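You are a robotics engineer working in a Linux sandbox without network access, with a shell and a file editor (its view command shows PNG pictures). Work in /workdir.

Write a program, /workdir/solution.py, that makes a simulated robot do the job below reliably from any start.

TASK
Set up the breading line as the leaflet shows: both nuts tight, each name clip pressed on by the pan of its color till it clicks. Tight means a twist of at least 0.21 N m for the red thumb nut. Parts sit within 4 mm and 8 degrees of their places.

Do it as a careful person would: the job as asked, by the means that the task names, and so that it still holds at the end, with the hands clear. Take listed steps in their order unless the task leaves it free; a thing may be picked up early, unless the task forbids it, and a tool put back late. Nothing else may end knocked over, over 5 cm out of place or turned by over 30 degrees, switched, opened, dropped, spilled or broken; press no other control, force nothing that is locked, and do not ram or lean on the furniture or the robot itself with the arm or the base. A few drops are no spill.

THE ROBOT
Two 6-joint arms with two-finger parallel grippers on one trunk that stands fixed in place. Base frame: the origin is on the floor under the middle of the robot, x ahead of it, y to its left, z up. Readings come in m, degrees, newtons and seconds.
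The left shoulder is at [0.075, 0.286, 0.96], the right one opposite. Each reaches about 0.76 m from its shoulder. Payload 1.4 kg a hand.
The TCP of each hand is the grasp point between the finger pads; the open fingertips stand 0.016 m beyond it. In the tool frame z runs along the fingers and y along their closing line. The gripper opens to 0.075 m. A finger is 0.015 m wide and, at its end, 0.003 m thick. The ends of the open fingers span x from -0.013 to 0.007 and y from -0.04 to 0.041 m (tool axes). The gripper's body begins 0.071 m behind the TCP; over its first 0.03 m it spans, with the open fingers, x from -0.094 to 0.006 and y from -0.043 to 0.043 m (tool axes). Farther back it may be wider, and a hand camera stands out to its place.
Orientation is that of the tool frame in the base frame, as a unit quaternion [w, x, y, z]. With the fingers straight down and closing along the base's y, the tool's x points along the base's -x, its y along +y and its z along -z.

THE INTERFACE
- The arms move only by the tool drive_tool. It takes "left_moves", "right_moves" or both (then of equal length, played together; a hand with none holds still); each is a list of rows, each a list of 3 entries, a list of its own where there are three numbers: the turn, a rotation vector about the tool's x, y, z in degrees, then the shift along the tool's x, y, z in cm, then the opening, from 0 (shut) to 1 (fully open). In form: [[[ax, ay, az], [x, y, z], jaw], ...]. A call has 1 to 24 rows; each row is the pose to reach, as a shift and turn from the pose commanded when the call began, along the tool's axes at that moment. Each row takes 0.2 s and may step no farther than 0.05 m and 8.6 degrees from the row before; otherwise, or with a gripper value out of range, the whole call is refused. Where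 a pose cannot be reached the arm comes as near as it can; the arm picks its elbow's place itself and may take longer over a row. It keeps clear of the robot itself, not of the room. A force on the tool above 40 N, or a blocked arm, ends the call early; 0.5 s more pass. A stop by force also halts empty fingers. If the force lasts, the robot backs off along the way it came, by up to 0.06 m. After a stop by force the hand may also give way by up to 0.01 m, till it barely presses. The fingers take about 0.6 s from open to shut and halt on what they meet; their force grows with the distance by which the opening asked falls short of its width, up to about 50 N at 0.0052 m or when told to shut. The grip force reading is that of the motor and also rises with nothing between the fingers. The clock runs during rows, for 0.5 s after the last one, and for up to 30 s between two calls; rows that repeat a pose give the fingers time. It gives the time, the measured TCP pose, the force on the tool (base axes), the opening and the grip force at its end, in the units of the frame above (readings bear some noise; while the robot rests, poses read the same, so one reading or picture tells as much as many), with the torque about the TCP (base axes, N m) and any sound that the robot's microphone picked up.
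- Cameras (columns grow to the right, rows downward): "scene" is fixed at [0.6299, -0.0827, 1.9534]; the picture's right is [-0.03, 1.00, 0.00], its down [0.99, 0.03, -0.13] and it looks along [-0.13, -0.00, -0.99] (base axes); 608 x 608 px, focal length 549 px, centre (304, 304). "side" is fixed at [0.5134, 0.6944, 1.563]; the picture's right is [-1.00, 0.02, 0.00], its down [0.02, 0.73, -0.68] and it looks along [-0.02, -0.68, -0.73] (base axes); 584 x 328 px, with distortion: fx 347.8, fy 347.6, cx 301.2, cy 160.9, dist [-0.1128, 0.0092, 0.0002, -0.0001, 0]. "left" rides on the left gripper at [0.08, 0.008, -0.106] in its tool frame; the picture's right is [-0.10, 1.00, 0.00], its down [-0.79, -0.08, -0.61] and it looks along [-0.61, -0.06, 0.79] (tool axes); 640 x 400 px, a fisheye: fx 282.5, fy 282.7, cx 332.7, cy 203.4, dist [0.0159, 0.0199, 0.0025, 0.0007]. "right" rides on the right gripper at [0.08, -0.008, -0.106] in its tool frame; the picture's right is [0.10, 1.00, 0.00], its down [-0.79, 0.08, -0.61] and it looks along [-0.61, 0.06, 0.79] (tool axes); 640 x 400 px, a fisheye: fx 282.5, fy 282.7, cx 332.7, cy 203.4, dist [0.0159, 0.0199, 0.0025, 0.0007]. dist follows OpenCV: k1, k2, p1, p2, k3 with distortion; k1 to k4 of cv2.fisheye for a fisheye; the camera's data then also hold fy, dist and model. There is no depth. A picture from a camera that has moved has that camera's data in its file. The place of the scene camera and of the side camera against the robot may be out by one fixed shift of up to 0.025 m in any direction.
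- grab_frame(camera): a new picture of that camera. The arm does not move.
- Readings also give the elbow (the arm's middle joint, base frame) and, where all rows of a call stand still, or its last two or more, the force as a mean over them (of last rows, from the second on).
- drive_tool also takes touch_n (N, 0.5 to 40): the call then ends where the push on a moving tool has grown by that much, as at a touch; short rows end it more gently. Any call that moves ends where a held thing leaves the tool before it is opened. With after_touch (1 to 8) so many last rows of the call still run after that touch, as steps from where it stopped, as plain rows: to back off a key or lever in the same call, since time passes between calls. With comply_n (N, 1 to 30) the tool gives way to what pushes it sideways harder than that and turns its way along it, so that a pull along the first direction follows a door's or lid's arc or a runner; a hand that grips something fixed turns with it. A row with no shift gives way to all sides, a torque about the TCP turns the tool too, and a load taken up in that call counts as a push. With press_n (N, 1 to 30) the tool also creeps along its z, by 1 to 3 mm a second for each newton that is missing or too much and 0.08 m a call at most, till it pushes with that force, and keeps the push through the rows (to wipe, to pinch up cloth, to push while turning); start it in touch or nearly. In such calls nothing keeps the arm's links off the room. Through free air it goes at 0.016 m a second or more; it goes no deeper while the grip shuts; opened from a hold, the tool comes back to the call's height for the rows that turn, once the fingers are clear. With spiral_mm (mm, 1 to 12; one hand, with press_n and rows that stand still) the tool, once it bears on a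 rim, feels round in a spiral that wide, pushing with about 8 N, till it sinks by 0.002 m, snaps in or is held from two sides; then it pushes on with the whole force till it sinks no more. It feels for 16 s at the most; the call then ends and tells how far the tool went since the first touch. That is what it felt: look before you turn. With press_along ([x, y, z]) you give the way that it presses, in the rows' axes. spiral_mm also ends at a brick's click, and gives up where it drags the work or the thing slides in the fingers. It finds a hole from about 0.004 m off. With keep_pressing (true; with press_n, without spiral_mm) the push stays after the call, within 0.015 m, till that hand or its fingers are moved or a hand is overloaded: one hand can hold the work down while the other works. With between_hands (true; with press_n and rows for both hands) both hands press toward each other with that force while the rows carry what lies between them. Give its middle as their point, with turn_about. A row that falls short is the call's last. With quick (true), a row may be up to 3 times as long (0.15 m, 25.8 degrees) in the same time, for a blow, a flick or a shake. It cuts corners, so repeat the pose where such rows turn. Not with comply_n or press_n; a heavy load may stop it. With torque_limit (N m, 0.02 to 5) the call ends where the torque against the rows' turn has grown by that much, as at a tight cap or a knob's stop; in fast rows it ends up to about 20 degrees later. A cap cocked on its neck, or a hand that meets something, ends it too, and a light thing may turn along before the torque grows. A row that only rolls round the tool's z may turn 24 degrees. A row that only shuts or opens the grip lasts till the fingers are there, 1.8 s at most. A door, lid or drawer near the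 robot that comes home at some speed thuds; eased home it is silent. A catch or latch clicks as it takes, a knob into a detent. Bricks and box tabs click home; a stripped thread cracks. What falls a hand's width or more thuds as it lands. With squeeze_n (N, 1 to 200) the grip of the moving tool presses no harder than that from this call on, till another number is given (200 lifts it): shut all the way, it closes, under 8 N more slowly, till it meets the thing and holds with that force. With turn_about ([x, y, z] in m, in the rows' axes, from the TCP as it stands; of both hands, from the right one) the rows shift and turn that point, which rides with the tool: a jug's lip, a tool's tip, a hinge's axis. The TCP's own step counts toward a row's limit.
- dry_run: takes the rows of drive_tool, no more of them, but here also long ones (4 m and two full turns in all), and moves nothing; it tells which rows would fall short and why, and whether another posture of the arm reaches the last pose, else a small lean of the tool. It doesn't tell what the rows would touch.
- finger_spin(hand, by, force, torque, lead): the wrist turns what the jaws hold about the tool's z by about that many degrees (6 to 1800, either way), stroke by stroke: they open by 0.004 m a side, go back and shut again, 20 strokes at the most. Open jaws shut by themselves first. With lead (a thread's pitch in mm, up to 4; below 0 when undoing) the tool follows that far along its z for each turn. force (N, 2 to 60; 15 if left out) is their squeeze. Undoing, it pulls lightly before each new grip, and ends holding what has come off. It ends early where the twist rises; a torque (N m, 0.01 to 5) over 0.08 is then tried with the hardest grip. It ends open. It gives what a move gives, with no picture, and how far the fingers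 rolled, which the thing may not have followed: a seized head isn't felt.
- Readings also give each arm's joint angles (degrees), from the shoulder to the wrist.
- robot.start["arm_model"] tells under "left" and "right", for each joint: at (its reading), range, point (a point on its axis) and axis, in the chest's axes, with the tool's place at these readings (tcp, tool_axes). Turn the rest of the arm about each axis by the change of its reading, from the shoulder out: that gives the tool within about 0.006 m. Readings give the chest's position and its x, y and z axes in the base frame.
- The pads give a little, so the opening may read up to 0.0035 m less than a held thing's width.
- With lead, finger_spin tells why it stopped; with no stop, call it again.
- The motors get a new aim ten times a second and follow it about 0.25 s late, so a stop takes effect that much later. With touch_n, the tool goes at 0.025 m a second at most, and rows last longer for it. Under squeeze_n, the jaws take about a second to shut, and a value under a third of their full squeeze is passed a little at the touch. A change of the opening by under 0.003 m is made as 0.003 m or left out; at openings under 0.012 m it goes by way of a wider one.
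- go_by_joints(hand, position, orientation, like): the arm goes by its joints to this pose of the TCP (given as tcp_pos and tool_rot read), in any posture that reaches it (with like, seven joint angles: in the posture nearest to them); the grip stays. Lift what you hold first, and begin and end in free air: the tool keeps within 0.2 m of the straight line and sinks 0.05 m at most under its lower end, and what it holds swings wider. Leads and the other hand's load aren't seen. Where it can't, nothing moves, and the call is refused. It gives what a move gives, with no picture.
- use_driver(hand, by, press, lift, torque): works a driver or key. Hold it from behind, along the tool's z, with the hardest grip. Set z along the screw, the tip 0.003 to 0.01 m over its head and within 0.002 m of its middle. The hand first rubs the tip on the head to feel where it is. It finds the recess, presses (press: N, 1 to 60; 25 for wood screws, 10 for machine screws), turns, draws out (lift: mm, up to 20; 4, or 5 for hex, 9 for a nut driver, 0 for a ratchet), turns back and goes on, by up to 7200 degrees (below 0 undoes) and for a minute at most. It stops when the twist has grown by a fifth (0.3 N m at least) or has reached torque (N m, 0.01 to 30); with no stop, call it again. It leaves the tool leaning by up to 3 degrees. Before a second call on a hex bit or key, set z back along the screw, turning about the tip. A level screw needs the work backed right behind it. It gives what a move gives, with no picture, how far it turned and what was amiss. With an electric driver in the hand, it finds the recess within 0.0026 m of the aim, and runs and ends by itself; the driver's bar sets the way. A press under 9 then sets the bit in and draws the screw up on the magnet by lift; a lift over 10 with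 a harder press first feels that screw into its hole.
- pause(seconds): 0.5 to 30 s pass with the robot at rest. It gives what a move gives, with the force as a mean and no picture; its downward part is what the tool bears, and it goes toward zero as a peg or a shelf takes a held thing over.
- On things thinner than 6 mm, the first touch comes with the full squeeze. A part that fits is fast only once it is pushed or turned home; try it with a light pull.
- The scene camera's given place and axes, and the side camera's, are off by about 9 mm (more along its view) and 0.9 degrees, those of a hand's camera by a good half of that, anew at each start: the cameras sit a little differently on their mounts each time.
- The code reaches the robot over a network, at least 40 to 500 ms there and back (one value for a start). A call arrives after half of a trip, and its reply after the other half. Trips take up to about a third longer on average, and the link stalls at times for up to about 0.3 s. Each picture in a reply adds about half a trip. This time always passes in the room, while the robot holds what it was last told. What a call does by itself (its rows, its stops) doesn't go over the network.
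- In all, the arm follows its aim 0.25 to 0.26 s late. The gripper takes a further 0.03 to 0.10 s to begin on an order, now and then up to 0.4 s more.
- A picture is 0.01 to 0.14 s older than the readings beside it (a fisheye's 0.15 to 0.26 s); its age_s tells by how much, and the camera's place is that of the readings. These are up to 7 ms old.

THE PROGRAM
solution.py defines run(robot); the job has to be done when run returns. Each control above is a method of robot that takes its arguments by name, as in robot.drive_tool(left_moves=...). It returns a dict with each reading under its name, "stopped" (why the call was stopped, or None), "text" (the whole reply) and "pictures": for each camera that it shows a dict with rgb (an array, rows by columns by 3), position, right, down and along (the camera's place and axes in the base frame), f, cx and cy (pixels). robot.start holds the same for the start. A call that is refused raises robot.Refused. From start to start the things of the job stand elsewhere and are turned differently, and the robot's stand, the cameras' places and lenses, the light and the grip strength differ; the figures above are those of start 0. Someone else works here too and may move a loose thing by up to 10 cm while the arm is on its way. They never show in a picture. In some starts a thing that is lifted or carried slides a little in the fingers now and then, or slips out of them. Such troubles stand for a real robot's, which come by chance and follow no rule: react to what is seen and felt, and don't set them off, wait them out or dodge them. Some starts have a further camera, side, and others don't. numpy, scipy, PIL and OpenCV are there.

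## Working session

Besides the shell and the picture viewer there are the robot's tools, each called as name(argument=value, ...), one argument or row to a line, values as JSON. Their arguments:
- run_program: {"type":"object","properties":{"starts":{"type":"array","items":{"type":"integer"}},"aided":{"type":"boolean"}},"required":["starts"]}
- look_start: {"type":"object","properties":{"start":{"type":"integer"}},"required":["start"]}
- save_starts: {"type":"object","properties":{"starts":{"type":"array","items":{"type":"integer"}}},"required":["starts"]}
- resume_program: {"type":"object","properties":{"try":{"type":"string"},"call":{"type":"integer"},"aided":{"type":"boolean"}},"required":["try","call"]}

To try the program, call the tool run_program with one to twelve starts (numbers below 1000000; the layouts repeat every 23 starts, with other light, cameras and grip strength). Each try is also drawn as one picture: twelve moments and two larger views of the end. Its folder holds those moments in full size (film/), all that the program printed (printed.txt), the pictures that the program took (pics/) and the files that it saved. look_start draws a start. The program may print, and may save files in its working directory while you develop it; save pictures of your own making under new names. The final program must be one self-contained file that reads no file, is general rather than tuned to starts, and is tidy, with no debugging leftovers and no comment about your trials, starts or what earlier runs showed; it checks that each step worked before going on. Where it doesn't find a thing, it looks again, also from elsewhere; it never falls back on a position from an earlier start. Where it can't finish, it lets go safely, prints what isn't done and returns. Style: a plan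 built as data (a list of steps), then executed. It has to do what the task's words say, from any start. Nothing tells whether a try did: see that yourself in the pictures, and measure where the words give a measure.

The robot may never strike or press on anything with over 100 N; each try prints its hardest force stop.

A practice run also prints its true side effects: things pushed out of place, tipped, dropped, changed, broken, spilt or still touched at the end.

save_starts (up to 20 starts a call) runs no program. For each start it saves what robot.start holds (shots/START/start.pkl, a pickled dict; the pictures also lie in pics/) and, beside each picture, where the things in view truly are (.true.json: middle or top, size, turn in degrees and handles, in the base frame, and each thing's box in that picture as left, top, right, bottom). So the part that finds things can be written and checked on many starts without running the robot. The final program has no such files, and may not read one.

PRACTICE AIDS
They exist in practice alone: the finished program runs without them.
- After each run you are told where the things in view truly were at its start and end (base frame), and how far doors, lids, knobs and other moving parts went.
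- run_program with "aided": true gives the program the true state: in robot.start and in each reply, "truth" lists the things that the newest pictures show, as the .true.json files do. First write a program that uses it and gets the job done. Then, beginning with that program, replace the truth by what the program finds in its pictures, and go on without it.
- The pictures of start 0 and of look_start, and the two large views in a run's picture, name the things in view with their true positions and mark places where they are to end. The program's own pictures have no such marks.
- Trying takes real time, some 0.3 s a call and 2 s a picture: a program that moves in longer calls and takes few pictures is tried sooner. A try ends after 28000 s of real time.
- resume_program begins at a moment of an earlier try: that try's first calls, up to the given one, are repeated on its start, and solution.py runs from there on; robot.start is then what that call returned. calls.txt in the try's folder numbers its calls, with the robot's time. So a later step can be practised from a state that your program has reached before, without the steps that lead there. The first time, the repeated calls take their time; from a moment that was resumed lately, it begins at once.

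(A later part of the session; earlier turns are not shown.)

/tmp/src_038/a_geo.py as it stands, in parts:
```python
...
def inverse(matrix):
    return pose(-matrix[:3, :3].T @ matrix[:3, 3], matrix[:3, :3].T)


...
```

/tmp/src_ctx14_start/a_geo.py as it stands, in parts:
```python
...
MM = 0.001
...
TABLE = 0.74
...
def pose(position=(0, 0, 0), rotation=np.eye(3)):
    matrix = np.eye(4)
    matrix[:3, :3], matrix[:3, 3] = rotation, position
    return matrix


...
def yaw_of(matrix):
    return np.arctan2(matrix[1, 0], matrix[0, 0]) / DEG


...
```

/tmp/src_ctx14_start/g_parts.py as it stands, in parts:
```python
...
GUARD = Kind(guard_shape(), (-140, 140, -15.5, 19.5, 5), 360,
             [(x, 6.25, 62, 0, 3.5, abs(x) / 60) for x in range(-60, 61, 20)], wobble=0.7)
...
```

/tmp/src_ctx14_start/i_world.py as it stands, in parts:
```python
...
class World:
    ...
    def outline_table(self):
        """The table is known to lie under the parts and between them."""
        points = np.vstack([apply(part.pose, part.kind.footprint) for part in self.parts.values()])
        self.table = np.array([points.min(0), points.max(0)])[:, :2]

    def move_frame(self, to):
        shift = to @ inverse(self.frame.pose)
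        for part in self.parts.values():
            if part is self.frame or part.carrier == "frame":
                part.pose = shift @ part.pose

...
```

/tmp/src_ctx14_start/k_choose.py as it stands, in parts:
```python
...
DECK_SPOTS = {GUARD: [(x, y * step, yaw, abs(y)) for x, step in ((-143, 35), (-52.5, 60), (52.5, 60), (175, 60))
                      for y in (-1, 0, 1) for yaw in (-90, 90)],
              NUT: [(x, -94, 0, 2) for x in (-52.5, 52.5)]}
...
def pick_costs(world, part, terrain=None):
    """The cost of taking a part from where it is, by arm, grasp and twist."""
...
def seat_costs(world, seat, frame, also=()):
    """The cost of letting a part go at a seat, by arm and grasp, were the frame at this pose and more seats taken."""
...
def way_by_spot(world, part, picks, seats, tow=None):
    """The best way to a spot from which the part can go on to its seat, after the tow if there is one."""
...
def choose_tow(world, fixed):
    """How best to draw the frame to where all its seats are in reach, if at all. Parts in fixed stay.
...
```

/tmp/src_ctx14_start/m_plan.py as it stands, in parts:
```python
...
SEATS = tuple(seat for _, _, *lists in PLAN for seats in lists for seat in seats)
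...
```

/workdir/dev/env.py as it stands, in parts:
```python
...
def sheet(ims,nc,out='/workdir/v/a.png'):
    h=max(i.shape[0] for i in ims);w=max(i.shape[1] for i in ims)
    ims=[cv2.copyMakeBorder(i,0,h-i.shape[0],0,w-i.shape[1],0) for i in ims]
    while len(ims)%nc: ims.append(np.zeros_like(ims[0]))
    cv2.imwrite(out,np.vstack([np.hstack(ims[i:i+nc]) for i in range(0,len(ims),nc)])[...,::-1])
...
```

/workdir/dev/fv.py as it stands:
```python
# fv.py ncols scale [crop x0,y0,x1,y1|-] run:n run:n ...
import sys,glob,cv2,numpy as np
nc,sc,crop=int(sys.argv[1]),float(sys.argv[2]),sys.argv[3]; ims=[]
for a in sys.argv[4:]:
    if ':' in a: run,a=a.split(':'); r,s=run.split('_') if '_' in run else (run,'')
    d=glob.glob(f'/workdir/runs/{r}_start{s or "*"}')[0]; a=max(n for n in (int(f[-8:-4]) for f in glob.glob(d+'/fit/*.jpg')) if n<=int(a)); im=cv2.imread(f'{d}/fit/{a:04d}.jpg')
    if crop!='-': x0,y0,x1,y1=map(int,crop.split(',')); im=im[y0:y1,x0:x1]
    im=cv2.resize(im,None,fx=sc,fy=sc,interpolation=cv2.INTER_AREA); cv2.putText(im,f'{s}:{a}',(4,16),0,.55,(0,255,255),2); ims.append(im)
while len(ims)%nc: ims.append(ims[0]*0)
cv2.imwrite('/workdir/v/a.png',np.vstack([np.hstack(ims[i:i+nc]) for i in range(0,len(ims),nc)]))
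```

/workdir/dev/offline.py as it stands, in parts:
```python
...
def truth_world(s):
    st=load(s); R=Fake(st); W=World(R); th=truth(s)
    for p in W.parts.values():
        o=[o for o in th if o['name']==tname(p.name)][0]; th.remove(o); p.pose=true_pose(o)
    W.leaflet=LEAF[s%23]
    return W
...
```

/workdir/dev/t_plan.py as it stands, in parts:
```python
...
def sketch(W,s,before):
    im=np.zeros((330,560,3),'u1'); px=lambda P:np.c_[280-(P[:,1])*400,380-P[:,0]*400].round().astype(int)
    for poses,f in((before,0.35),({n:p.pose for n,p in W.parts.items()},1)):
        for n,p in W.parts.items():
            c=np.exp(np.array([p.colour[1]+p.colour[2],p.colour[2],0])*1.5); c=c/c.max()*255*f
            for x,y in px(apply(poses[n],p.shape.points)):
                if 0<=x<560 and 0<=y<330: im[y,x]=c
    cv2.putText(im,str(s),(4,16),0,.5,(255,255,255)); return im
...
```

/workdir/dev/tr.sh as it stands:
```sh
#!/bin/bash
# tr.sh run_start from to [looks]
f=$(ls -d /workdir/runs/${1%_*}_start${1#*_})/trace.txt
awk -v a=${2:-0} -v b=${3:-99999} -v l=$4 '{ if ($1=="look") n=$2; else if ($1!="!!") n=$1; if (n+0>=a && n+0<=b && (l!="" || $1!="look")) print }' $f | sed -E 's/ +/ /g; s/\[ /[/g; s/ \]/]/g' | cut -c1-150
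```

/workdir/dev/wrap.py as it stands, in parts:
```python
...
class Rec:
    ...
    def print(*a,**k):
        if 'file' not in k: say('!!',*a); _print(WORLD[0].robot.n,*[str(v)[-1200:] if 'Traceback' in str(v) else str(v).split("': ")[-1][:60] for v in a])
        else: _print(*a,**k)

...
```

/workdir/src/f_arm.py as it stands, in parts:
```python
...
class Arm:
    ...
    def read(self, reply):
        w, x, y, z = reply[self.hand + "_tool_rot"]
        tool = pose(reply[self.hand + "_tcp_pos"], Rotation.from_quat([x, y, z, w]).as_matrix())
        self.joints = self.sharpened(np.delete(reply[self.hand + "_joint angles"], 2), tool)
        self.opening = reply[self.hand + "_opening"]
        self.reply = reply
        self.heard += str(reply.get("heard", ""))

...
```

View /workdir/v/b.png

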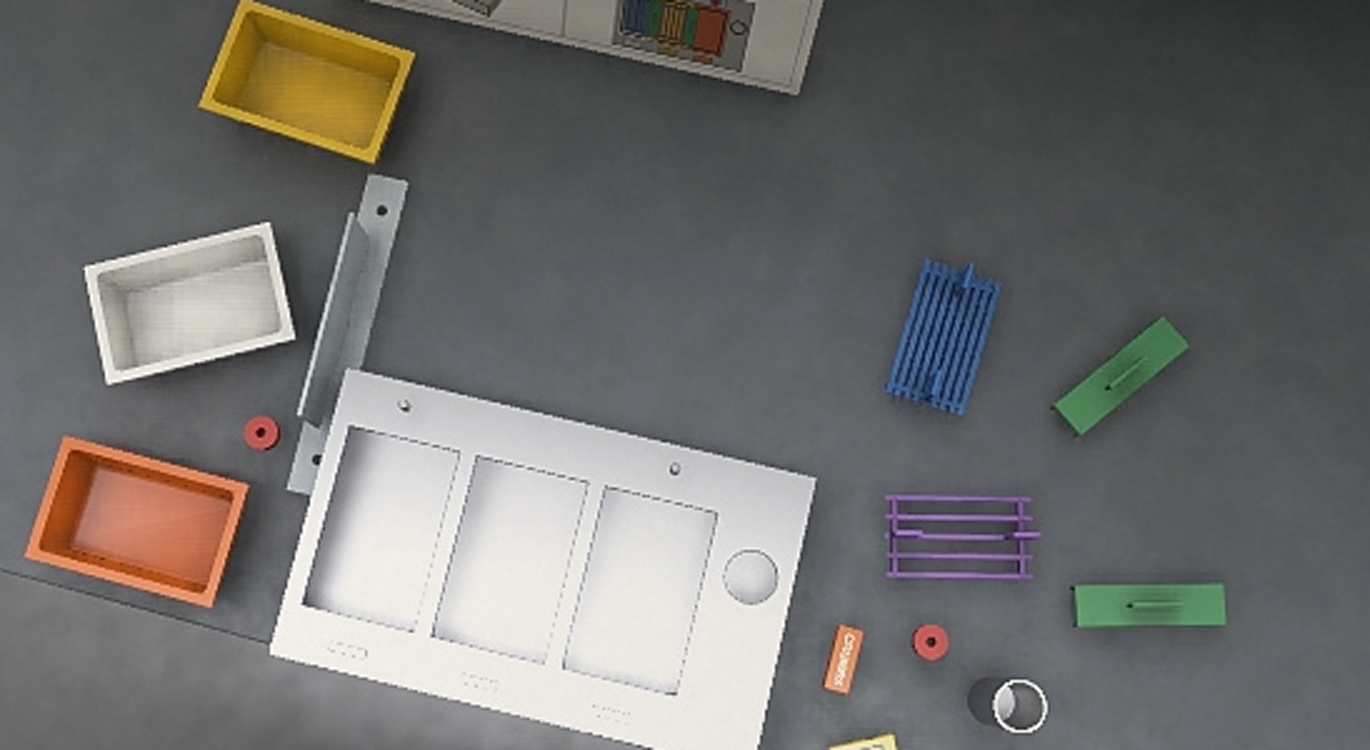

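View /workdir/v/a.png

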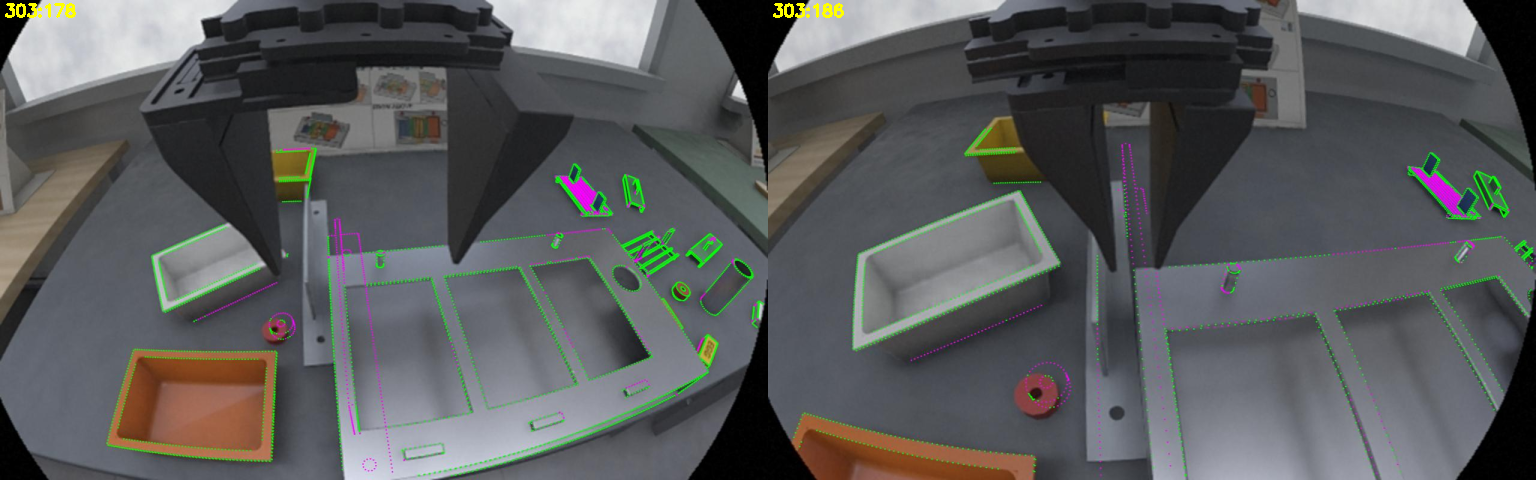

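```bash
cd /workdir && export OMP_NUM_THREADS=1 OPENBLAS_NUM_THREADS=1 && cat dev/t_person.py; python dev/t_person.py 050 045 2>&1 | cut -c1-200 | tail -40; cat dev/t_surv3.py; cat dev/offline.py
```

```text
import pickle,glob,numpy as np,sys
for d in sorted(sum([glob.glob(f'/workdir/runs/{r}_start*') for r in sys.argv[1:]],[])):
    try: st,log=pickle.load(open(d+'/log.pkl','rb'))
    except Exception: continue
    log=[l for l in log if l[0]!='note']; last={}; tcp={}; n0=len(open(d+'/calls.txt').read().strip().split('\n'))-len(log)
    for k,(n,a,r) in enumerate(log):
        old=dict(tcp)
        for h in('left','right'):
            if h+'_tcp_pos' in r: tcp[h]=np.array(r[h+'_tcp_pos'])
        by={}
        for o in r.get('truth') or []: by.setdefault(o['name'],[]).append(o)
        for name,L in by.items():
            if name in last and len(last[name][1])>=len(L) and old:
                for o in L:
                    p=min(last[name][1],key=lambda p:np.linalg.norm(np.subtract(p['centre'],o['centre']))); m=np.subtract(o['centre'],p['centre'])
                    d0=min(np.linalg.norm(t-p['centre']) for t in old.values()); d1=min(np.linalg.norm(t-o['centre']) for t in tcp.values())
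                    if np.linalg.norm(m)>.025 and min(d0,d1)>.09 and name!='breading frame' and k-last[name][0]<3:
                        print(d.split('/')[-1],n0+k+1,'%.0fs'%r.get('time_s',0),name,p['centre'],m.round(3),'yaw',p['yaw'],o['yaw'],'d %.2f %.2f'%(d0,d1))
            if len(L)>=len(last.get(name,(0,[]))[1]) : last[name]=(k,L)
045_start141 505 1087s orange breading pan [0.406, 0.271, 0.772] [ 0.059 -0.396  0.134] yaw -1.0 -81.0 d 0.09 0.09
045_start141 932 2149s drip bridge [0.45, -0.145, 0.805] [ 0.019 -0.062 -0.026] yaw 90.0 76.0 d 0.13 0.15
045_start143 43 158s fork cup [0.664, -0.354, 0.782] [-0.003 -0.055 -0.022] yaw 136.0 177.0 d 0.40 0.24
045_start146 182 441s splash guard [0.505, -0.073, 0.835] [-0.373  0.102 -0.501] yaw 13.0 -75.0 d 0.09 0.61
045_start146 182 441s egg name clip [0.37, 0.186, 0.747] [0.05  0.066 0.   ] yaw -120.0 -173.0 d 0.37 0.42
045_start146 183 443s splash guard [0.132, 0.029, 0.334] [ 0.048  0.033 -0.251] yaw -75.0 -47.0 d 0.61 0.80
045_start148 27 133s orange breading pan [0.411, 0.248, 0.765] [-0.021 -0.056  0.   ] yaw 6.0 6.0 d 0.52 0.09
050_start303 161 404s splash guard [0.59, 0.223, 0.835] [ 0.007  0.05  -0.055] yaw -1.0 4.0 d 0.19 0.24
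050_start313 186 501s splash guard [0.549, -0.078, 0.835] [0.051 0.    0.   ] yaw 5.0 2.0 d 0.16 0.19
050_start317 70 217s crumbs name clip [0.398, -0.03, 0.747] [0.047 0.038 0.   ] yaw 69.0 67.0 d 0.11 0.50
050_start318 175 509s splash guard [0.556, -0.042, 0.835] [-0.116 -0.007  0.   ] yaw -176.0 -179.0 d 0.19 0.14
050_start319 122 360s orange breading pan [0.451, 0.381, 0.765] [-0.01   0.095  0.   ] yaw 1.0 1.0 d 0.48 0.26
050_start320 238 770s draining grid [0.332, -0.285, 0.778] [-0.025 -0.056 -0.017] yaw 83.0 22.0 d 0.22 0.11
exec(open('/workdir/dev/offline.py').read())
SC=pickle.load(open('/workdir/scenes.pkl','rb')); CAM=pickle.load(open('/workdir/cams.pkl','rb')); ST=load(0)
for k,(pic,T) in list(SC.items()):
    if isinstance(k,int) and k<200 or str(k).startswith('045_start14') and str(k)[-1] in '1356': continue
    R=Fake(ST); W=World(R); R.next={'pictures':{'scene':pic}}; W.survey(); to=CAM[k]@inverse(W.scene_camera); bad=[]
    for p in W.parts.values():
        c=[o for o in T if o['name']==tname(p.name)]
        if not c: bad.append((p.name,'hidden')); continue
        at=to@p.pose; o=min(c,key=lambda o:length(true_pose(o)[:2,3]-at[:2,3])); e=length(true_pose(o)[:2,3]-at[:2,3]); y=abs(wrap(yaw_of(at)-yaw_of(true_pose(o)),180 if p.kind is GUARD else p.kind.period or 1))
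        if e>.02 or y>8 or getattr(p,'mark',1)<.5: bad.append((p.name,int(e/MM),int(y),round(float(getattr(p,'mark',0)),2)))
    print(k,bad,flush=True)
exec(open('/workdir/dev/env.py').read())
LEAF=pickle.load(open('/workdir/leaf.pkl','rb'))
def truth_world(s):
    st=load(s); R=Fake(st); W=World(R); th=truth(s)
    for p in W.parts.values():
        o=[o for o in th if o['name']==tname(p.name)][0]; th.remove(o); p.pose=true_pose(o)
    W.leaflet=LEAF[s%23]
    return W
def _restore(world,st):
    arms={a.hand:a for a in world.arms}; vars(world).update(st['world'])
    for n,d in st['parts'].items():
        p=world.parts[n]; vars(p).update(d); p.holder=arms.get(p.holder); p.seat=None if p.seat is None else SEATS[p.seat]
    for h,d in st['arms'].items():
        a=arms[h]; vars(a).update(d); a.load=world.parts.get(a.load)
def rundir(t): return glob.glob(f'/workdir/runs/{t}*')[0]
def state_world(t,mark):
    d=rundir(t); S,L=pickle.load(open(d+'/states.pkl','rb')); st=pickle.load(open(d+'/log.pkl','rb'))[0]
    W=World(Fake(load(0))); _restore(W,pickle.loads(S[mark][1] if isinstance(mark,str) else [l for l in L if l[0]==abs(mark)][0][3 if mark>0 else 2])); return W
def pictures(t,n0=None):
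    d=rundir(t); st,log=pickle.load(open(d+'/log.pkl','rb')); total=len(open(d+'/calls.txt').read().strip().split('\n')); n=total-sum(l[0]!='note' for l in log); P={}
    for name,k,r in log:
        if name=='note': continue
        n+=1
        if name=='grab_frame': P[n]=list(r['pictures'].values())[0]; P[n]['rgb']=cv2.imdecode(P[n]['rgb'],1)
    return P
```

```bash
cd /workdir && cat dev/t_plan.py dev/smoke.py; grep -h "move guard.*spot" runs/04[2-9]_*/trace.txt runs/050_*/trace.txt | wc -l; for f in runs/050_*/trace.txt runs/045_*/trace.txt runs/042_*/trace.txt; do s=${f#*start}; s=${s%/*}; echo "$s L$((s%23)) $(grep -o 'move guard.*spot.*' $f | awk '{printf "%s/%s ", $8,$NF}') tows $(grep -c 'tow_frame [lr]' $f)"; done
```

```text
exec(open('/workdir/dev/offline.py').read())
GROUPS=[SEATS[:1],SEATS[1:3],SEATS[3:6],SEATS[6:8],SEATS[8:10],SEATS[10:13],SEATS[13:]]
def gname(part,w):
    g=part.kind.grasps[w.grasp]; return '%s%d%s'%(w.arm.hand[0].upper(),PITCHES[w.grasp%14],'t%d'%TWISTS[w.twist] if w.twist else '')
def sketch(W,s,before):
    im=np.zeros((330,560,3),'u1'); px=lambda P:np.c_[280-(P[:,1])*400,380-P[:,0]*400].round().astype(int)
    for poses,f in((before,0.35),({n:p.pose for n,p in W.parts.items()},1)):
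            c=np.exp(np.array([p.colour[1]+p.colour[2],p.colour[2],0])*1.5); c=c/c.max()*255*f
            for x,y in px(apply(poses[n],p.shape.points)):
                if 0<=x<560 and 0<=y<330: im[y,x]=c
    cv2.putText(im,str(s),(4,16),0,.5,(255,255,255)); return im
def play(s):
    W=truth_world(s); W.outline_table(); out=[]; t0=time.time(); fixed=[]; before={n:p.pose for n,p in W.parts.items()}
    for _ in range(5):
        tow=choose_tow(W,fixed)
        if not tow: break
        for part in tow.blockers:
            seats=np.min([seat_costs(W,x,tow.frames[-1]) for x in SEATS if part.name in x.names],0)
            w=way_by_spot(W,part,pick_costs(W,part),seats,tow)
            if not np.isfinite(w.cost): fixed.append(part); out.append(part.name+' FIXED'); break
            part.pose=w.spot; part.carrier='frame' if w.spot[2,3]>TABLE+.01 else None
            out.append('%s>%s %.0f'%(part.name,'deck' if part.carrier else 'aside',w.cost))
        else:
            W.move_frame(tow.frames[-1]); out.append('tow %s%d (%.2f %.2f %.0f)'%(tow.arm.hand[0]+'s'*int(tow.grasp>=224),PITCHES[tow.grasp%14],*W.frame.pose[:2,3],yaw_of(W.frame.pose)))
    im=sketch(W,s,before); out.append('|')
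    for group in GROUPS:
        todo=list(group); hops=0
        while todo:
            opts=[(way_to_seat(W,W.parts[n],x),W.parts[n],x) for x in todo for n in x.names if not W.parts[n].seat]
            w,part,x=min(opts,key=lambda o:o[0].cost+hindrance(W,o[2],todo)); hops+=1
            if not np.isfinite(w.cost) or hops>7:
                out.append('**%s FAIL pick %.0f**'%(part.name,pick_costs(W,part).min())); w=w._replace(spot=None)
            elif w.spot is not None:
                part.pose=w.spot; part.carrier='frame' if w.spot[2,3]>TABLE+.01 else None; part.moves+=1; out.append('%s>relay %s %.0f'%(part.name,gname(part,w),w.cost)); continue
            elif w.cost>6: out.append('%s %s %.0f'%(part.name,gname(part,w),w.cost))
            part.pose=W.frame.pose@x.pose; part.carrier='frame'; part.seat=x; todo.remove(x)
            if part.kind is NUT:
                c,first,spans=stroke_costs(tool_costs(W.arms,W.terrain(part),part.pose@STROKES,STROKE_OPENING)); a,p,f,k=np.unravel_index(c.argmin(),c.shape)
                out.append('[%s%d %d+%d %.0f]'%('LR'[a],STROKE_PITCHES[p],STROKE_HEADINGS[first[f]],spans[k]*6,c.min()))
    print(s,'; '.join(out).replace('>aside','>').replace(' clip','C').replace(' grid','').replace(' pan','').replace('>relay','>>'),'%.0fs'%(time.time()-t0),flush=True); return im
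if __name__=='__main__':
    from multiprocessing import Pool
    ims=Pool(2).map(play,[int(a) for a in sys.argv[1:]] or range(23),1); sheet(ims,4)
exec(open('/workdir/dev/offline.py').read())
class Sim:
    class Refused(Exception): pass
    def __init__(s,n):
        s.start=load(n); s.q={h:np.delete(s.start[h+'_joint angles'],2) for h in SIDE}; s.T={h:forward(h,s.q[h]) for h in SIDE}; s.o={h:.075 for h in SIDE}; s.t=0; s.width=0.02; s.n=0; s.tq=0
    def reply(s):
        d=dict(stopped=None,text='',heard='snap',time_s=s.t); s.n+=1
        for h in SIDE:
            T=forward(h,s.q[h]); x,y,z,w=Rotation.from_matrix(T[:3,:3]).as_quat()
            d.update({h+'_tool_rot':[w,x,y,z],h+'_tcp_pos':T[:3,3],h+'_joint angles':np.insert(s.q[h],2,0),h+'_opening':s.o[h],h+'_torque':[0,0,s.tq],h+'_ft_force':[0,0,0]})
        return d
    def go_by_joints(s,**k): return s.reply()
    def drive_tool(s,**k):
        for h in SIDE:
            if h+'_moves' in k:
                r=k[h+'_moves']; T0=s.T[h]; b=FRICTION*np.random.uniform(.85,1.15,6)
                for row in r:
                    s.T[h]=T0@pose(np.array(row[1])/100,turn(np.array(row[0])*DEG)); c=backward(h,s.T[h])[0]-DROOP; w=b+LOADED_FRICTION*SHOULDER*np.sin(c.clip(0)*DEG); s.q[h]=np.clip(s.q[h],c-w,c+w)
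                s.o[h]=r[-1][2]*.075 or s.width; s.t+=len(r)*.2+.8
        return s.reply()
def look(self,arm,target=None):
    self.robot.t+=.6
    for p in self.parts.values():
        p.seen=p.matched=20.
        if p.holder: p.pose=p.holder.tool@p.in_hand
    import types; return types.SimpleNamespace(blank_others=lambda b:None)
World.look=look; Part.refitted=lambda s,*a:s; World.survey_again=lambda s:None
_s=shut_on
def shut_on(arm,part,width,*k): arm.robot.width=width; arm.robot.tq=0.6*(len(part.twists)>28); _s(arm,part,width,*k)
held_fast=lambda *a:True
_mv=move
def move(w,p,way,seat=None): print('  ',p.name,way.arm.hand,'%.0f'%way.cost,way.spot is None,end=';'); _mv(w,p,way,seat)
_tf=tow_frame
def tow_frame(w,t): _tf(w,t); print('tow',t.frames[-1][:2,3],w.frame.pose[:2,3])
for s in map(int,sys.argv[1:]):
    W0=truth_world(s); R=Sim(s); W=World(R); W.leaflet=W0.leaflet
    for n,p in W.parts.items(): p.pose=W0.parts[n].pose
    W.outline_table(); t0=time.time()
    for k in range(1,len(PLAN)): print(PLAN[k][0],carry_out(W,k),round(R.t),R.n,round(time.time()-t0))
36
299 L0 9.9/0.80  tows 2
302 L3 9.8/0.80  tows 2
303 L4 7.9/0.80  tows 1
306 L7 8.5/0.80  tows 2
309 L10 7.1/0.80  tows 1
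313 L14 10.6/0.80 5.8/0.80  tows 2
316 L17 6.9/0.80  tows 2
317 L18 6.9/0.80  tows 1
318 L19 7.0/0.80 5.3/0.80  tows 1
319 L20 21.0/0.80  tows 3
320 L21 6.1/0.80  tows 1
321 L22 20.7/0.80  tows 3
141 L3 9.8/0.80  tows 2
143 L5 27.3/0.74  tows 2
145 L7 8.7/0.80  tows 2
146 L8 20.5/0.80  tows 3
147 L9 22.7/0.80  tows 2
148 L10 6.3/0.80  tows 2
117 L2 24.6/0.80  tows 2
120 L5 27.6/0.80  tows 3
121 L6 8.1/0.80  tows 1
123 L8 19.9/0.80  tows 2
124 L9 22.7/0.80  tows 3
126 L11 8.4/0.80  tows 4
127 L12 8.0/0.80  tows 2
128 L13 8.7/0.80  tows 2
130 L15  tows 6
131 L16 8.4/0.80  tows 2
133 L18  tows 6
134 L19 7.2/0.80  tows 1
```

```bash
cd /workdir && export OMP_NUM_THREADS=1 OPENBLAS_NUM_THREADS=1 && cat > dev/t_deck.py <<'E'
exec(open('/workdir/dev/t_plan.py').read().split("if __name__")[0])
DECK0=DECK_SPOTS[GUARD]
def play(s):
    W=truth_world(s); W.outline_table(); out=[]; fixed=[]; before={n:p.pose for n,p in W.parts.items()}; g=W.parts['guard']
    for _ in range(5):
        tow=choose_tow(W,fixed)
        if not tow: break
        for part in tow.blockers:
            seats=np.min([seat_costs(W,x,tow.frames[-1]) for x in SEATS if part.name in x.names],0)
            if part is g:
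                alt=[]
                for sp in ([],[d for d in DECK0 if abs(d[0])<60],DECK0):
                    DECK_SPOTS[GUARD]=sp; w=way_by_spot(W,part,pick_costs(W,part),seats,tow)
                    at=None if w.spot is None else inverse(W.frame.pose)@w.spot
                    alt.append('%.0f%s'%(w.cost,'' if w.spot is None else '(%.2f %.2f %.0f)'%(*w.spot[:2,3],yaw_of(w.spot)) if w.spot[2,3]<.75 else 'D(%.0f %.0f)'%tuple(at[:2,3]/MM)))
                out.append(' '.join(alt))
            w=way_by_spot(W,part,pick_costs(W,part),seats,tow)
            if not np.isfinite(w.cost): fixed.append(part); out.append(part.name+' FIXED'); break
            part.pose=w.spot; part.carrier='frame' if w.spot[2,3]>TABLE+.01 else None
        else:
            W.move_frame(tow.frames[-1]); out.append('tow %s (%.2f %.2f %.0f)'%(tow.arm.hand[0]+'s'*int(tow.grasp>=224),*W.frame.pose[:2,3],yaw_of(W.frame.pose)))
    print(s,'; '.join(out),flush=True); return sketch(W,s,before)
from multiprocessing import Pool
ims=Pool(2).map(play,range(23),1); sheet(ims,4)
E
timeout 570 python dev/t_deck.py; grep -n "def sheet" -A6 dev/env.py
```

```text
1 12(0.69 -0.49 150) 11D(-52 -60) 7D(175 -0); tow rs (0.43 -0.18 -90)
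0 9(0.53 -0.51 -150) 9D(-52 -60) 8D(175 0); tow r (0.43 -0.04 -92)
2 28(0.51 -0.37 -60) 26D(-52 -60) 26D(175 -60); tow r (0.58 0.04 -90); tow ls (0.49 0.04 -90)
3 11(0.66 -0.55 150) 10D(-52 -60) 10D(-52 -60); tow rs (0.46 -0.07 -91)
4 inf 9D(-53 0) 8D(-143 0); tow l (0.45 0.03 -91)
5 inf 12D(-53 60) 12D(175 -60); tow ls (0.46 0.09 -92); tow l (0.44 0.07 -90)
6 inf 8D(53 60) 8D(175 -0); tow rs (0.47 -0.26 84); tow rs (0.45 -0.27 88)
7 10(0.62 -0.22 180) 10(0.62 -0.22 180) 8D(-143 0); tow ls (0.43 0.03 -89)
8 inf 10D(-53 -60) 9D(175 0); tow r (0.43 -0.04 -87)
9 29(0.62 -0.37 150) 29(0.62 -0.37 150) 28D(-143 -0); tow l (0.62 0.04 -82); tow r (0.48 0.05 -90)
10 15(0.62 0.14 180) 8D(-53 60) 8D(-143 0); tow r (0.45 -0.16 91)
11 17(0.49 0.48 0) 17(0.49 0.48 0) 17(0.49 0.48 0); tow ls (0.60 0.01 -71); tow ls (0.44 0.02 -90)
12 inf 8D(-53 -0) 8D(-53 -0); tow rs (0.43 -0.07 -90)
13 35(0.66 0.32 180) 11D(-52 -0) 9D(175 0); tow l (0.45 -0.05 -91)
14 11(0.53 -0.30 -120) 11(0.53 -0.30 -120) 10D(175 0); tow ls (0.41 0.10 -88)
15 tow l (0.65 0.04 -78); 12(0.67 -0.49 180) 9D(-52 0) 9D(-143 -0); tow r (0.45 0.00 -85)
16 10(0.64 -0.40 180) 9D(-53 -0) 9D(-143 0); tow r (0.44 -0.00 -90)
17 inf 7D(-53 0) 7D(-53 0); tow l (0.41 0.15 -97); tow ls (0.40 0.14 -93)
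18 24(0.53 -0.31 -90) 24(0.53 -0.31 -90) 7D(-143 0); tow ls (0.41 0.17 -92)
19 40(0.69 -0.22 -120) 7D(52 -0) 7D(175 -0); tow l (0.41 0.11 79)
20 32(0.73 -0.39 180) 24D(52 -60) 22D(-143 0); tow l (0.61 0.07 -79); tow ls (0.50 0.03 -86)
21 inf 7D(-53 0) 7D(-53 0); tow ls (0.42 0.09 -97)
22 22(0.53 -0.39 -150) 22(0.53 -0.39 -150) 22(0.53 -0.39 -150); tow rs (0.61 0.05 -109); tow ls (0.49 0.07 -90)
23:def sheet(ims,nc,out='/workdir/v/a.png'):
24-    h=max(i.shape[0] for i in ims);w=max(i.shape[1] for i in ims)
25-    ims=[cv2.copyMakeBorder(i,0,h-i.shape[0],0,w-i.shape[1],0) for i in ims]
26-    while len(ims)%nc: ims.append(np.zeros_like(ims[0]))
27-    cv2.imwrite(out,np.vstack([np.hstack(ims[i:i+nc]) for i in range(0,len(ims),nc)])[...,::-1])
28-def rough_mask(view,tool,opening):
29-    cam=inverse(view.stated)@tool
```

```bash
cd /workdir && grep -h "check_guard ->" runs/04[2-9]_*/trace.txt runs/050_*/trace.txt | sed -E 's/.*guard \(([^ ]+) ([^ ]+) z([^ ]+) yaw([^ ]+) .*\) ([0-9.]+)\/([0-9]+) TRUE\(([^ ]+) ([^ ]+) z([^ ]+) yaw([^ ]+).*/\5 \6 \1 \2 \4 | \7 \8 \10/' | sort -n | head -14; echo; grep -h "check_guard ->" runs/04[2-9]_*/trace.txt runs/050_*/trace.txt | wc -l; dev/tr.sh 050_313 175 300 | cut -c1-140;  dev/tr.sh 050_318 160 260 | cut -c1-140; dev/tr.sh 045_146 120 190 | cut -c1-140
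```

```text
0.33 190 -170.9 58.4 -89.7 | -182 156 -170.90
0.38 166 -152.8 -5.4 -90.4 | -144 -0 -152.80
0.39 168 170.7 17.0 94.2 | 166 50 170.70
0.41 219 -141.9 -44.8 92.2 | -142 -43 -141.90
0.43 173 -151.1 28.7 -88.7 | -138 64 -151.10
0.43 202 -141.6 -45.4 92.1 | -142 -43 -141.60
0.44 210 160.0 29.7 -83.7 | 162 29 160.00
0.44 215 174.5 -7.5 90.2 | 173 -7 174.50
0.45 185 169.1 -70.2 -83.5 | 172 -70 169.10
0.46 216 -150.3 -5.2 -90.2 | -142 -3 -150.30
0.48 182 -37.9 20.3 86.1 | -40 19 -37.90
0.51 182 -131.0 30.5 88.2 | -134 31 -131.00
0.52 226 -149.3 -32.5 -90.0 | -138 -32 -149.30
0.52 232 -134.8 32.3 85.8 | -136 33 -134.80

39
 208 539s tow_frame -> 0.431 0.102 -87.4 0.55 TRUE 0.413 0.096 -87
 208 539s tow_frame right p-12 h16 from 0.431 0.102 -87 to 0.408 0.093 -90
 230 593s tow_frame -> 0.417 0.101 -90.8 0.69 TRUE 0.400 0.093 -91
 233 604s look_down_on -> 
 233 604s check_guard -> guard (170.7 17.0 z57.5 yaw94.2 tilt0.1) 0.39/168 TRUE(166 50 z58 yaw95 tilt0)
 233 604s move guard left p28 h3 t0 cost 1.7 seat
!! Trouble in 'set the splash guard on its studs': the guard is not where it was expected
 238 627s recover 
 244 644s hunt guard
 245 644s lay guard (177 -151 z38 yaw90 tilt0)
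 248 663s look_down_on -> 
 248 663s lay guard (177 -50 z97 yaw90 tilt0)
 250 674s look_down_on -> 
 250 674s lay guard (177 -49 z96 yaw90 tilt0)
 250 674s lay guard (176 -50 z99 yaw90 tilt0)
 250 674s hunt -> guard (176 -50 z99 yaw90 tilt0) TRUE(177 -49 z95 yaw90 tilt0)
 250 674s move guard right p10 h3 t0 cost 5.8 spot 0.41 -0.07 0.80
 264 718s pick -> open 3.5 off [0.9 -1.1 1.2 1.2 3. 0.2] 0.38/129
 268 731s close_in -> guard (175.3 0.3 z66.2 yaw90.2 tilt0.8) 0.48/130 TRUE(174 -5 z68 yaw91 tilt2)
 269 734s let_go guard (175.3 0.3 z66.2 yaw90.2 tilt0.8) 0.48/130 TRUE(174 -7 z62 yaw91 tilt2)
 273 739s let_go -> guard (174.4 -1.7 z58.0 yaw90.1 tilt0.4) 0.51/173 TRUE(173 -7 z58 yaw91 tilt0)
 275 750s recover -> 0.78 0.80 0.78 0.75 0.74 0.83 0.81 0.85 0.85 0.81 0.79 0.74 0.63
 278 757s look_down_on -> 
 278 757s check_guard -> guard (174.5 -7.5 z58.0 yaw90.2 tilt0.5) 0.44/215 TRUE(173 -7 z58 yaw91 tilt0)
 278 757s move guard left p20 h0 t0 cost 2.7 seat
 292 799s pick -> open 3.5 off [0.1 -0.1 0.1 0.4 -1. -0.1] 0.70/160
 190 538s tow_frame -> 0.410 0.106 84.7 0.63 TRUE 0.403 0.099 84
 195 561s look_down_on -> 
 195 561s check_guard -> guard (-151.1 28.7 z58.0 yaw-88.7 tilt0.5) 0.43/173 TRUE(-138 64 z58 yaw92 tilt0)
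 195 561s move guard right p20 h3 t0 cost 0.7 seat
 204 586s pick -> open 3.5 off [-0.1 -1.4 -0.3 -1.8 0.4 -0.2] 0.49/89
 214 612s close_in -> guard (0.6 98.7 z80.6 yaw0.1 tilt0.5) 0.51/116 TRUE(-51 103 z76 yaw-179 tilt6)
 217 617s next_offset -> [-3. 0.] after [0. 0. 19.] TRUE(-52 104 z74 yaw-179 tilt6)
 227 638s close_in -> guard (-2.0 98.4 z81.5 yaw0.0 tilt0.8) 0.53/118 TRUE(-53 104 z78 yaw-180 tilt6)
 230 644s next_offset -> [3. 0.] after [-3. 0. 17.3] TRUE(-55 103 z70 yaw-180 tilt6)
 242 668s close_in -> guard (3.8 97.7 z81.5 yaw0.3 tilt0.2) 0.54/117 TRUE(-46 102 z78 yaw-179 tilt6)
 245 674s next_offset -> [5.5 0.] after [3. 0. 18.3] TRUE(-49 103 z72 yaw-179 tilt6)
 254 692s close_in -> guard (5.5 98.0 z81.4 yaw0.4 tilt0.9) 0.53/117 TRUE(-44 103 z77 yaw-179 tilt6)
 257 698s next_offset -> [-5.5 0.] after [5.5 0. 18.1] TRUE(-46 103 z71 yaw-179 tilt6)
 123 319s close_in -> egg clip (-237.9 -137.8 z8.7 yaw133.8 tilt0.3) 0.79/42 TRUE(-239 -135 z7 yaw-47 tilt1)
 124 321s let_go egg clip (-237.9 -137.8 z8.7 yaw133.8 tilt0.3) 0.79/42 TRUE(-239 -135 z0 yaw-47 tilt1)
 128 326s let_go -> egg clip (-238.8 -137.0 z-0.1 yaw132.8 tilt0.1) 0.80/70 TRUE(-239 -135 z0 yaw-47 tilt0)
 128 326s move crumbs clip right p0 h0 t0 cost 5.3 spot 0.37 -0.48 0.74
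 137 346s pick -> open 19.2 off [0.4 0. -0.5 -0.6 -0.3 -0.4] 0.85/44
 142 358s close_in -> crumbs clip (410.7 -302.8 z11.7 yaw44.0 tilt0.4) 0.76/45 TRUE(407 -305 z10 yaw-137 tilt1)
 143 361s let_go crumbs clip (410.7 -302.8 z11.7 yaw44.0 tilt0.4) 0.76/45 TRUE(403 -308 z0 yaw-137 tilt1)
 147 366s let_go -> crumbs clip (408.5 -305.3 z1.4 yaw44.0 tilt0.1) 0.84/77 TRUE(403 -308 z0 yaw-137 tilt0)
 147 366s move starch clip right p10 h0 t0 cost 6.2 spot 0.48 -0.39 0.74
 157 388s pick -> open 19.0 off [0.7 0.1 1.1 -0.6 -0.1 -0.4] 0.91/47
 162 401s close_in -> starch clip (352.6 -177.7 z14.7 yaw43.6 tilt0.2) 0.87/46 TRUE(350 -178 z12 yaw43 tilt0)
 163 404s let_go starch clip (352.6 -177.7 z14.7 yaw43.6 tilt0.2) 0.87/46 TRUE(351 -180 z0 yaw43 tilt0)
 167 409s let_go -> starch clip (352.0 -180.3 z2.6 yaw43.5 tilt0.3) 0.79/75 TRUE(350 -180 z0 yaw43 tilt0)
 167 409s tow_frame right p0 h16 from 0.551 0.002 -74 to 0.425 -0.050 -91
!! SND 183 ['heard: thud, thud']
```

```bash
cd /workdir && export OMP_NUM_THREADS=1 OPENBLAS_NUM_THREADS=1 && grep "check_guard ->" runs/04[2-9]_*/trace.txt runs/050_*/trace.txt | sed -E 's/runs\///; s/\/trace.txt: */ /; s/ +[0-9]+s +check_guard -> guard//; s/_start/_/' | cut -c1-120; python dev/fv.py 2 0.6 - 050_318:195 050_313:233 278 050_318:204
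```

```text
042_117 243 (168.1 -18.8 z58.0 yaw96.6 tilt0.1) 0.66/176 TRUE(166 -20 z58 yaw97 tilt0)
042_120 272 (-133.2 43.0 z57.8 yaw85.6 tilt0.3) 0.59/204 TRUE(-135 44 z58 yaw85 tilt0)
042_121 242 (163.1 23.7 z58.2 yaw-95.2 tilt0.1) 0.59/184 TRUE(165 24 z58 yaw-95 tilt0)
042_123 208 (-134.8 32.3 z58.1 yaw85.8 tilt0.4) 0.52/232 TRUE(-136 33 z58 yaw86 tilt0)
042_124 264 (-130.3 49.6 z58.4 yaw88.3 tilt0.2) 0.64/177 TRUE(-133 49 z58 yaw88 tilt0)
042_126 283 (-130.6 46.0 z58.6 yaw88.1 tilt0.1) 0.66/191 TRUE(-133 44 z58 yaw89 tilt0)
042_127 207 (169.1 -70.2 z60.0 yaw-83.5 tilt0.4) 0.45/185 TRUE(172 -70 z58 yaw-83 tilt0)
042_128 231 (156.5 23.9 z58.3 yaw-76.1 tilt0.4) 0.66/206 TRUE(159 23 z58 yaw-76 tilt0)
042_131 235 (154.8 36.8 z58.3 yaw-82.4 tilt0.3) 0.76/183 TRUE(156 36 z58 yaw-82 tilt0)
042_134 176 (-149.3 -32.5 z58.1 yaw-90.0 tilt0.8) 0.52/226 TRUE(-138 -32 z58 yaw90 tilt0)
042_134 376 (-141.6 -45.4 z57.7 yaw92.1 tilt0.3) 0.43/202 TRUE(-142 -43 z58 yaw91 tilt0)
042_134 390 (-141.9 -44.8 z58.0 yaw92.2 tilt0.1) 0.41/219 TRUE(-142 -43 z58 yaw91 tilt0)
044_141 191 (-47.7 -44.9 z59.5 yaw-94.5 tilt0.0) 0.62/194 TRUE(-46 -44 z58 yaw-95 tilt0)
044_142 176 (-131.3 22.5 z57.8 yaw88.1 tilt0.1) 0.53/200 TRUE(-134 22 z58 yaw88 tilt0)
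044_143 223 (507.9 36.8 z-1.9 yaw-90.9 tilt0.1) 0.84/210 TRUE(510 34 z0 yaw-91 tilt0)
044_145 201 (-131.1 33.9 z58.7 yaw88.1 tilt0.1) 0.70/183 TRUE(-134 35 z58 yaw88 tilt0)
044_146 227 (52.1 -55.4 z59.1 yaw92.3 tilt0.3) 0.63/204 TRUE(50 -56 z58 yaw92 tilt0)
045_141 191 (-45.8 -41.7 z59.1 yaw-95.2 tilt0.4) 0.62/216 TRUE(-44 -42 z58 yaw-96 tilt0)
045_143 229 (527.2 52.6 z-0.8 yaw-89.3 tilt0.1) 0.83/173 TRUE(529 53 z0 yaw-89 tilt0)
045_143 528 (524.1 53.1 z2.3 yaw-88.3 tilt0.3) 0.83/178 TRUE(523 54 z0 yaw-88 tilt0)
045_145 193 (-133.2 22.4 z58.3 yaw86.9 tilt0.0) 0.64/176 TRUE(-135 23 z58 yaw87 tilt0)
045_147 253 (-130.8 44.3 z58.6 yaw88.2 tilt0.1) 0.63/170 TRUE(-133 45 z58 yaw88 tilt0)
045_148 239 (-132.8 -30.2 z57.4 yaw88.1 tilt0.2) 0.56/170 TRUE(-136 -28 z58 yaw88 tilt0)
050_299 200 (160.0 29.7 z59.1 yaw-83.7 tilt0.4) 0.44/210 TRUE(162 29 z58 yaw-83 tilt0)
050_302 197 (-45.0 -43.1 z59.1 yaw-97.1 tilt0.3) 0.64/210 TRUE(-43 -42 z58 yaw-97 tilt0)
050_303 178 (-170.9 58.4 z57.6 yaw-89.7 tilt0.5) 0.33/190 TRUE(-182 156 z0 yaw90 tilt0)
050_306 228 (-131.0 30.5 z58.2 yaw88.2 tilt0.3) 0.51/182 TRUE(-134 31 z58 yaw88 tilt0)
050_309 206 (-136.1 -24.9 z58.3 yaw90.2 tilt0.1) 0.66/172 TRUE(-138 -23 z58 yaw90 tilt0)
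050_313 233 (170.7 17.0 z57.5 yaw94.2 tilt0.1) 0.39/168 TRUE(166 50 z58 yaw95 tilt0)
050_313 278 (174.5 -7.5 z58.0 yaw90.2 tilt0.5) 0.44/215 TRUE(173 -7 z58 yaw91 tilt0)
050_316 240 (-131.8 46.4 z58.2 yaw87.9 tilt0.1) 0.57/221 TRUE(-134 44 z58 yaw88 tilt0)
050_317 192 (-38.1 14.4 z58.2 yaw-94.6 tilt0.3) 0.69/183 TRUE(-37 13 z58 yaw-95 tilt0)
050_318 195 (-151.1 28.7 z58.0 yaw-88.7 tilt0.5) 0.43/173 TRUE(-138 64 z58 yaw92 tilt0)
050_318 433 (-150.3 -5.2 z57.6 yaw-90.2 tilt1.0) 0.46/216 TRUE(-142 -3 z58 yaw90 tilt0)
050_318 713 (-152.8 -5.4 z57.0 yaw-90.4 tilt1.5) 0.38/166 TRUE(-144 -0 z58 yaw90 tilt0)
050_318 745 (-139.2 1.7 z56.1 yaw88.8 tilt0.6) 0.59/201 TRUE(-141 1 z58 yaw89 tilt0)
050_319 278 (-131.1 41.6 z58.1 yaw87.9 tilt0.2) 0.60/178 TRUE(-134 41 z58 yaw88 tilt0)
050_320 408 (-37.9 20.3 z57.4 yaw86.1 tilt0.1) 0.48/182 TRUE(-40 19 z58 yaw86 tilt0)
050_321 270 (142.2 87.1 z57.8 yaw-82.5 tilt0.5) 0.75/218 TRUE(145 86 z58 yaw-82 tilt0)
```

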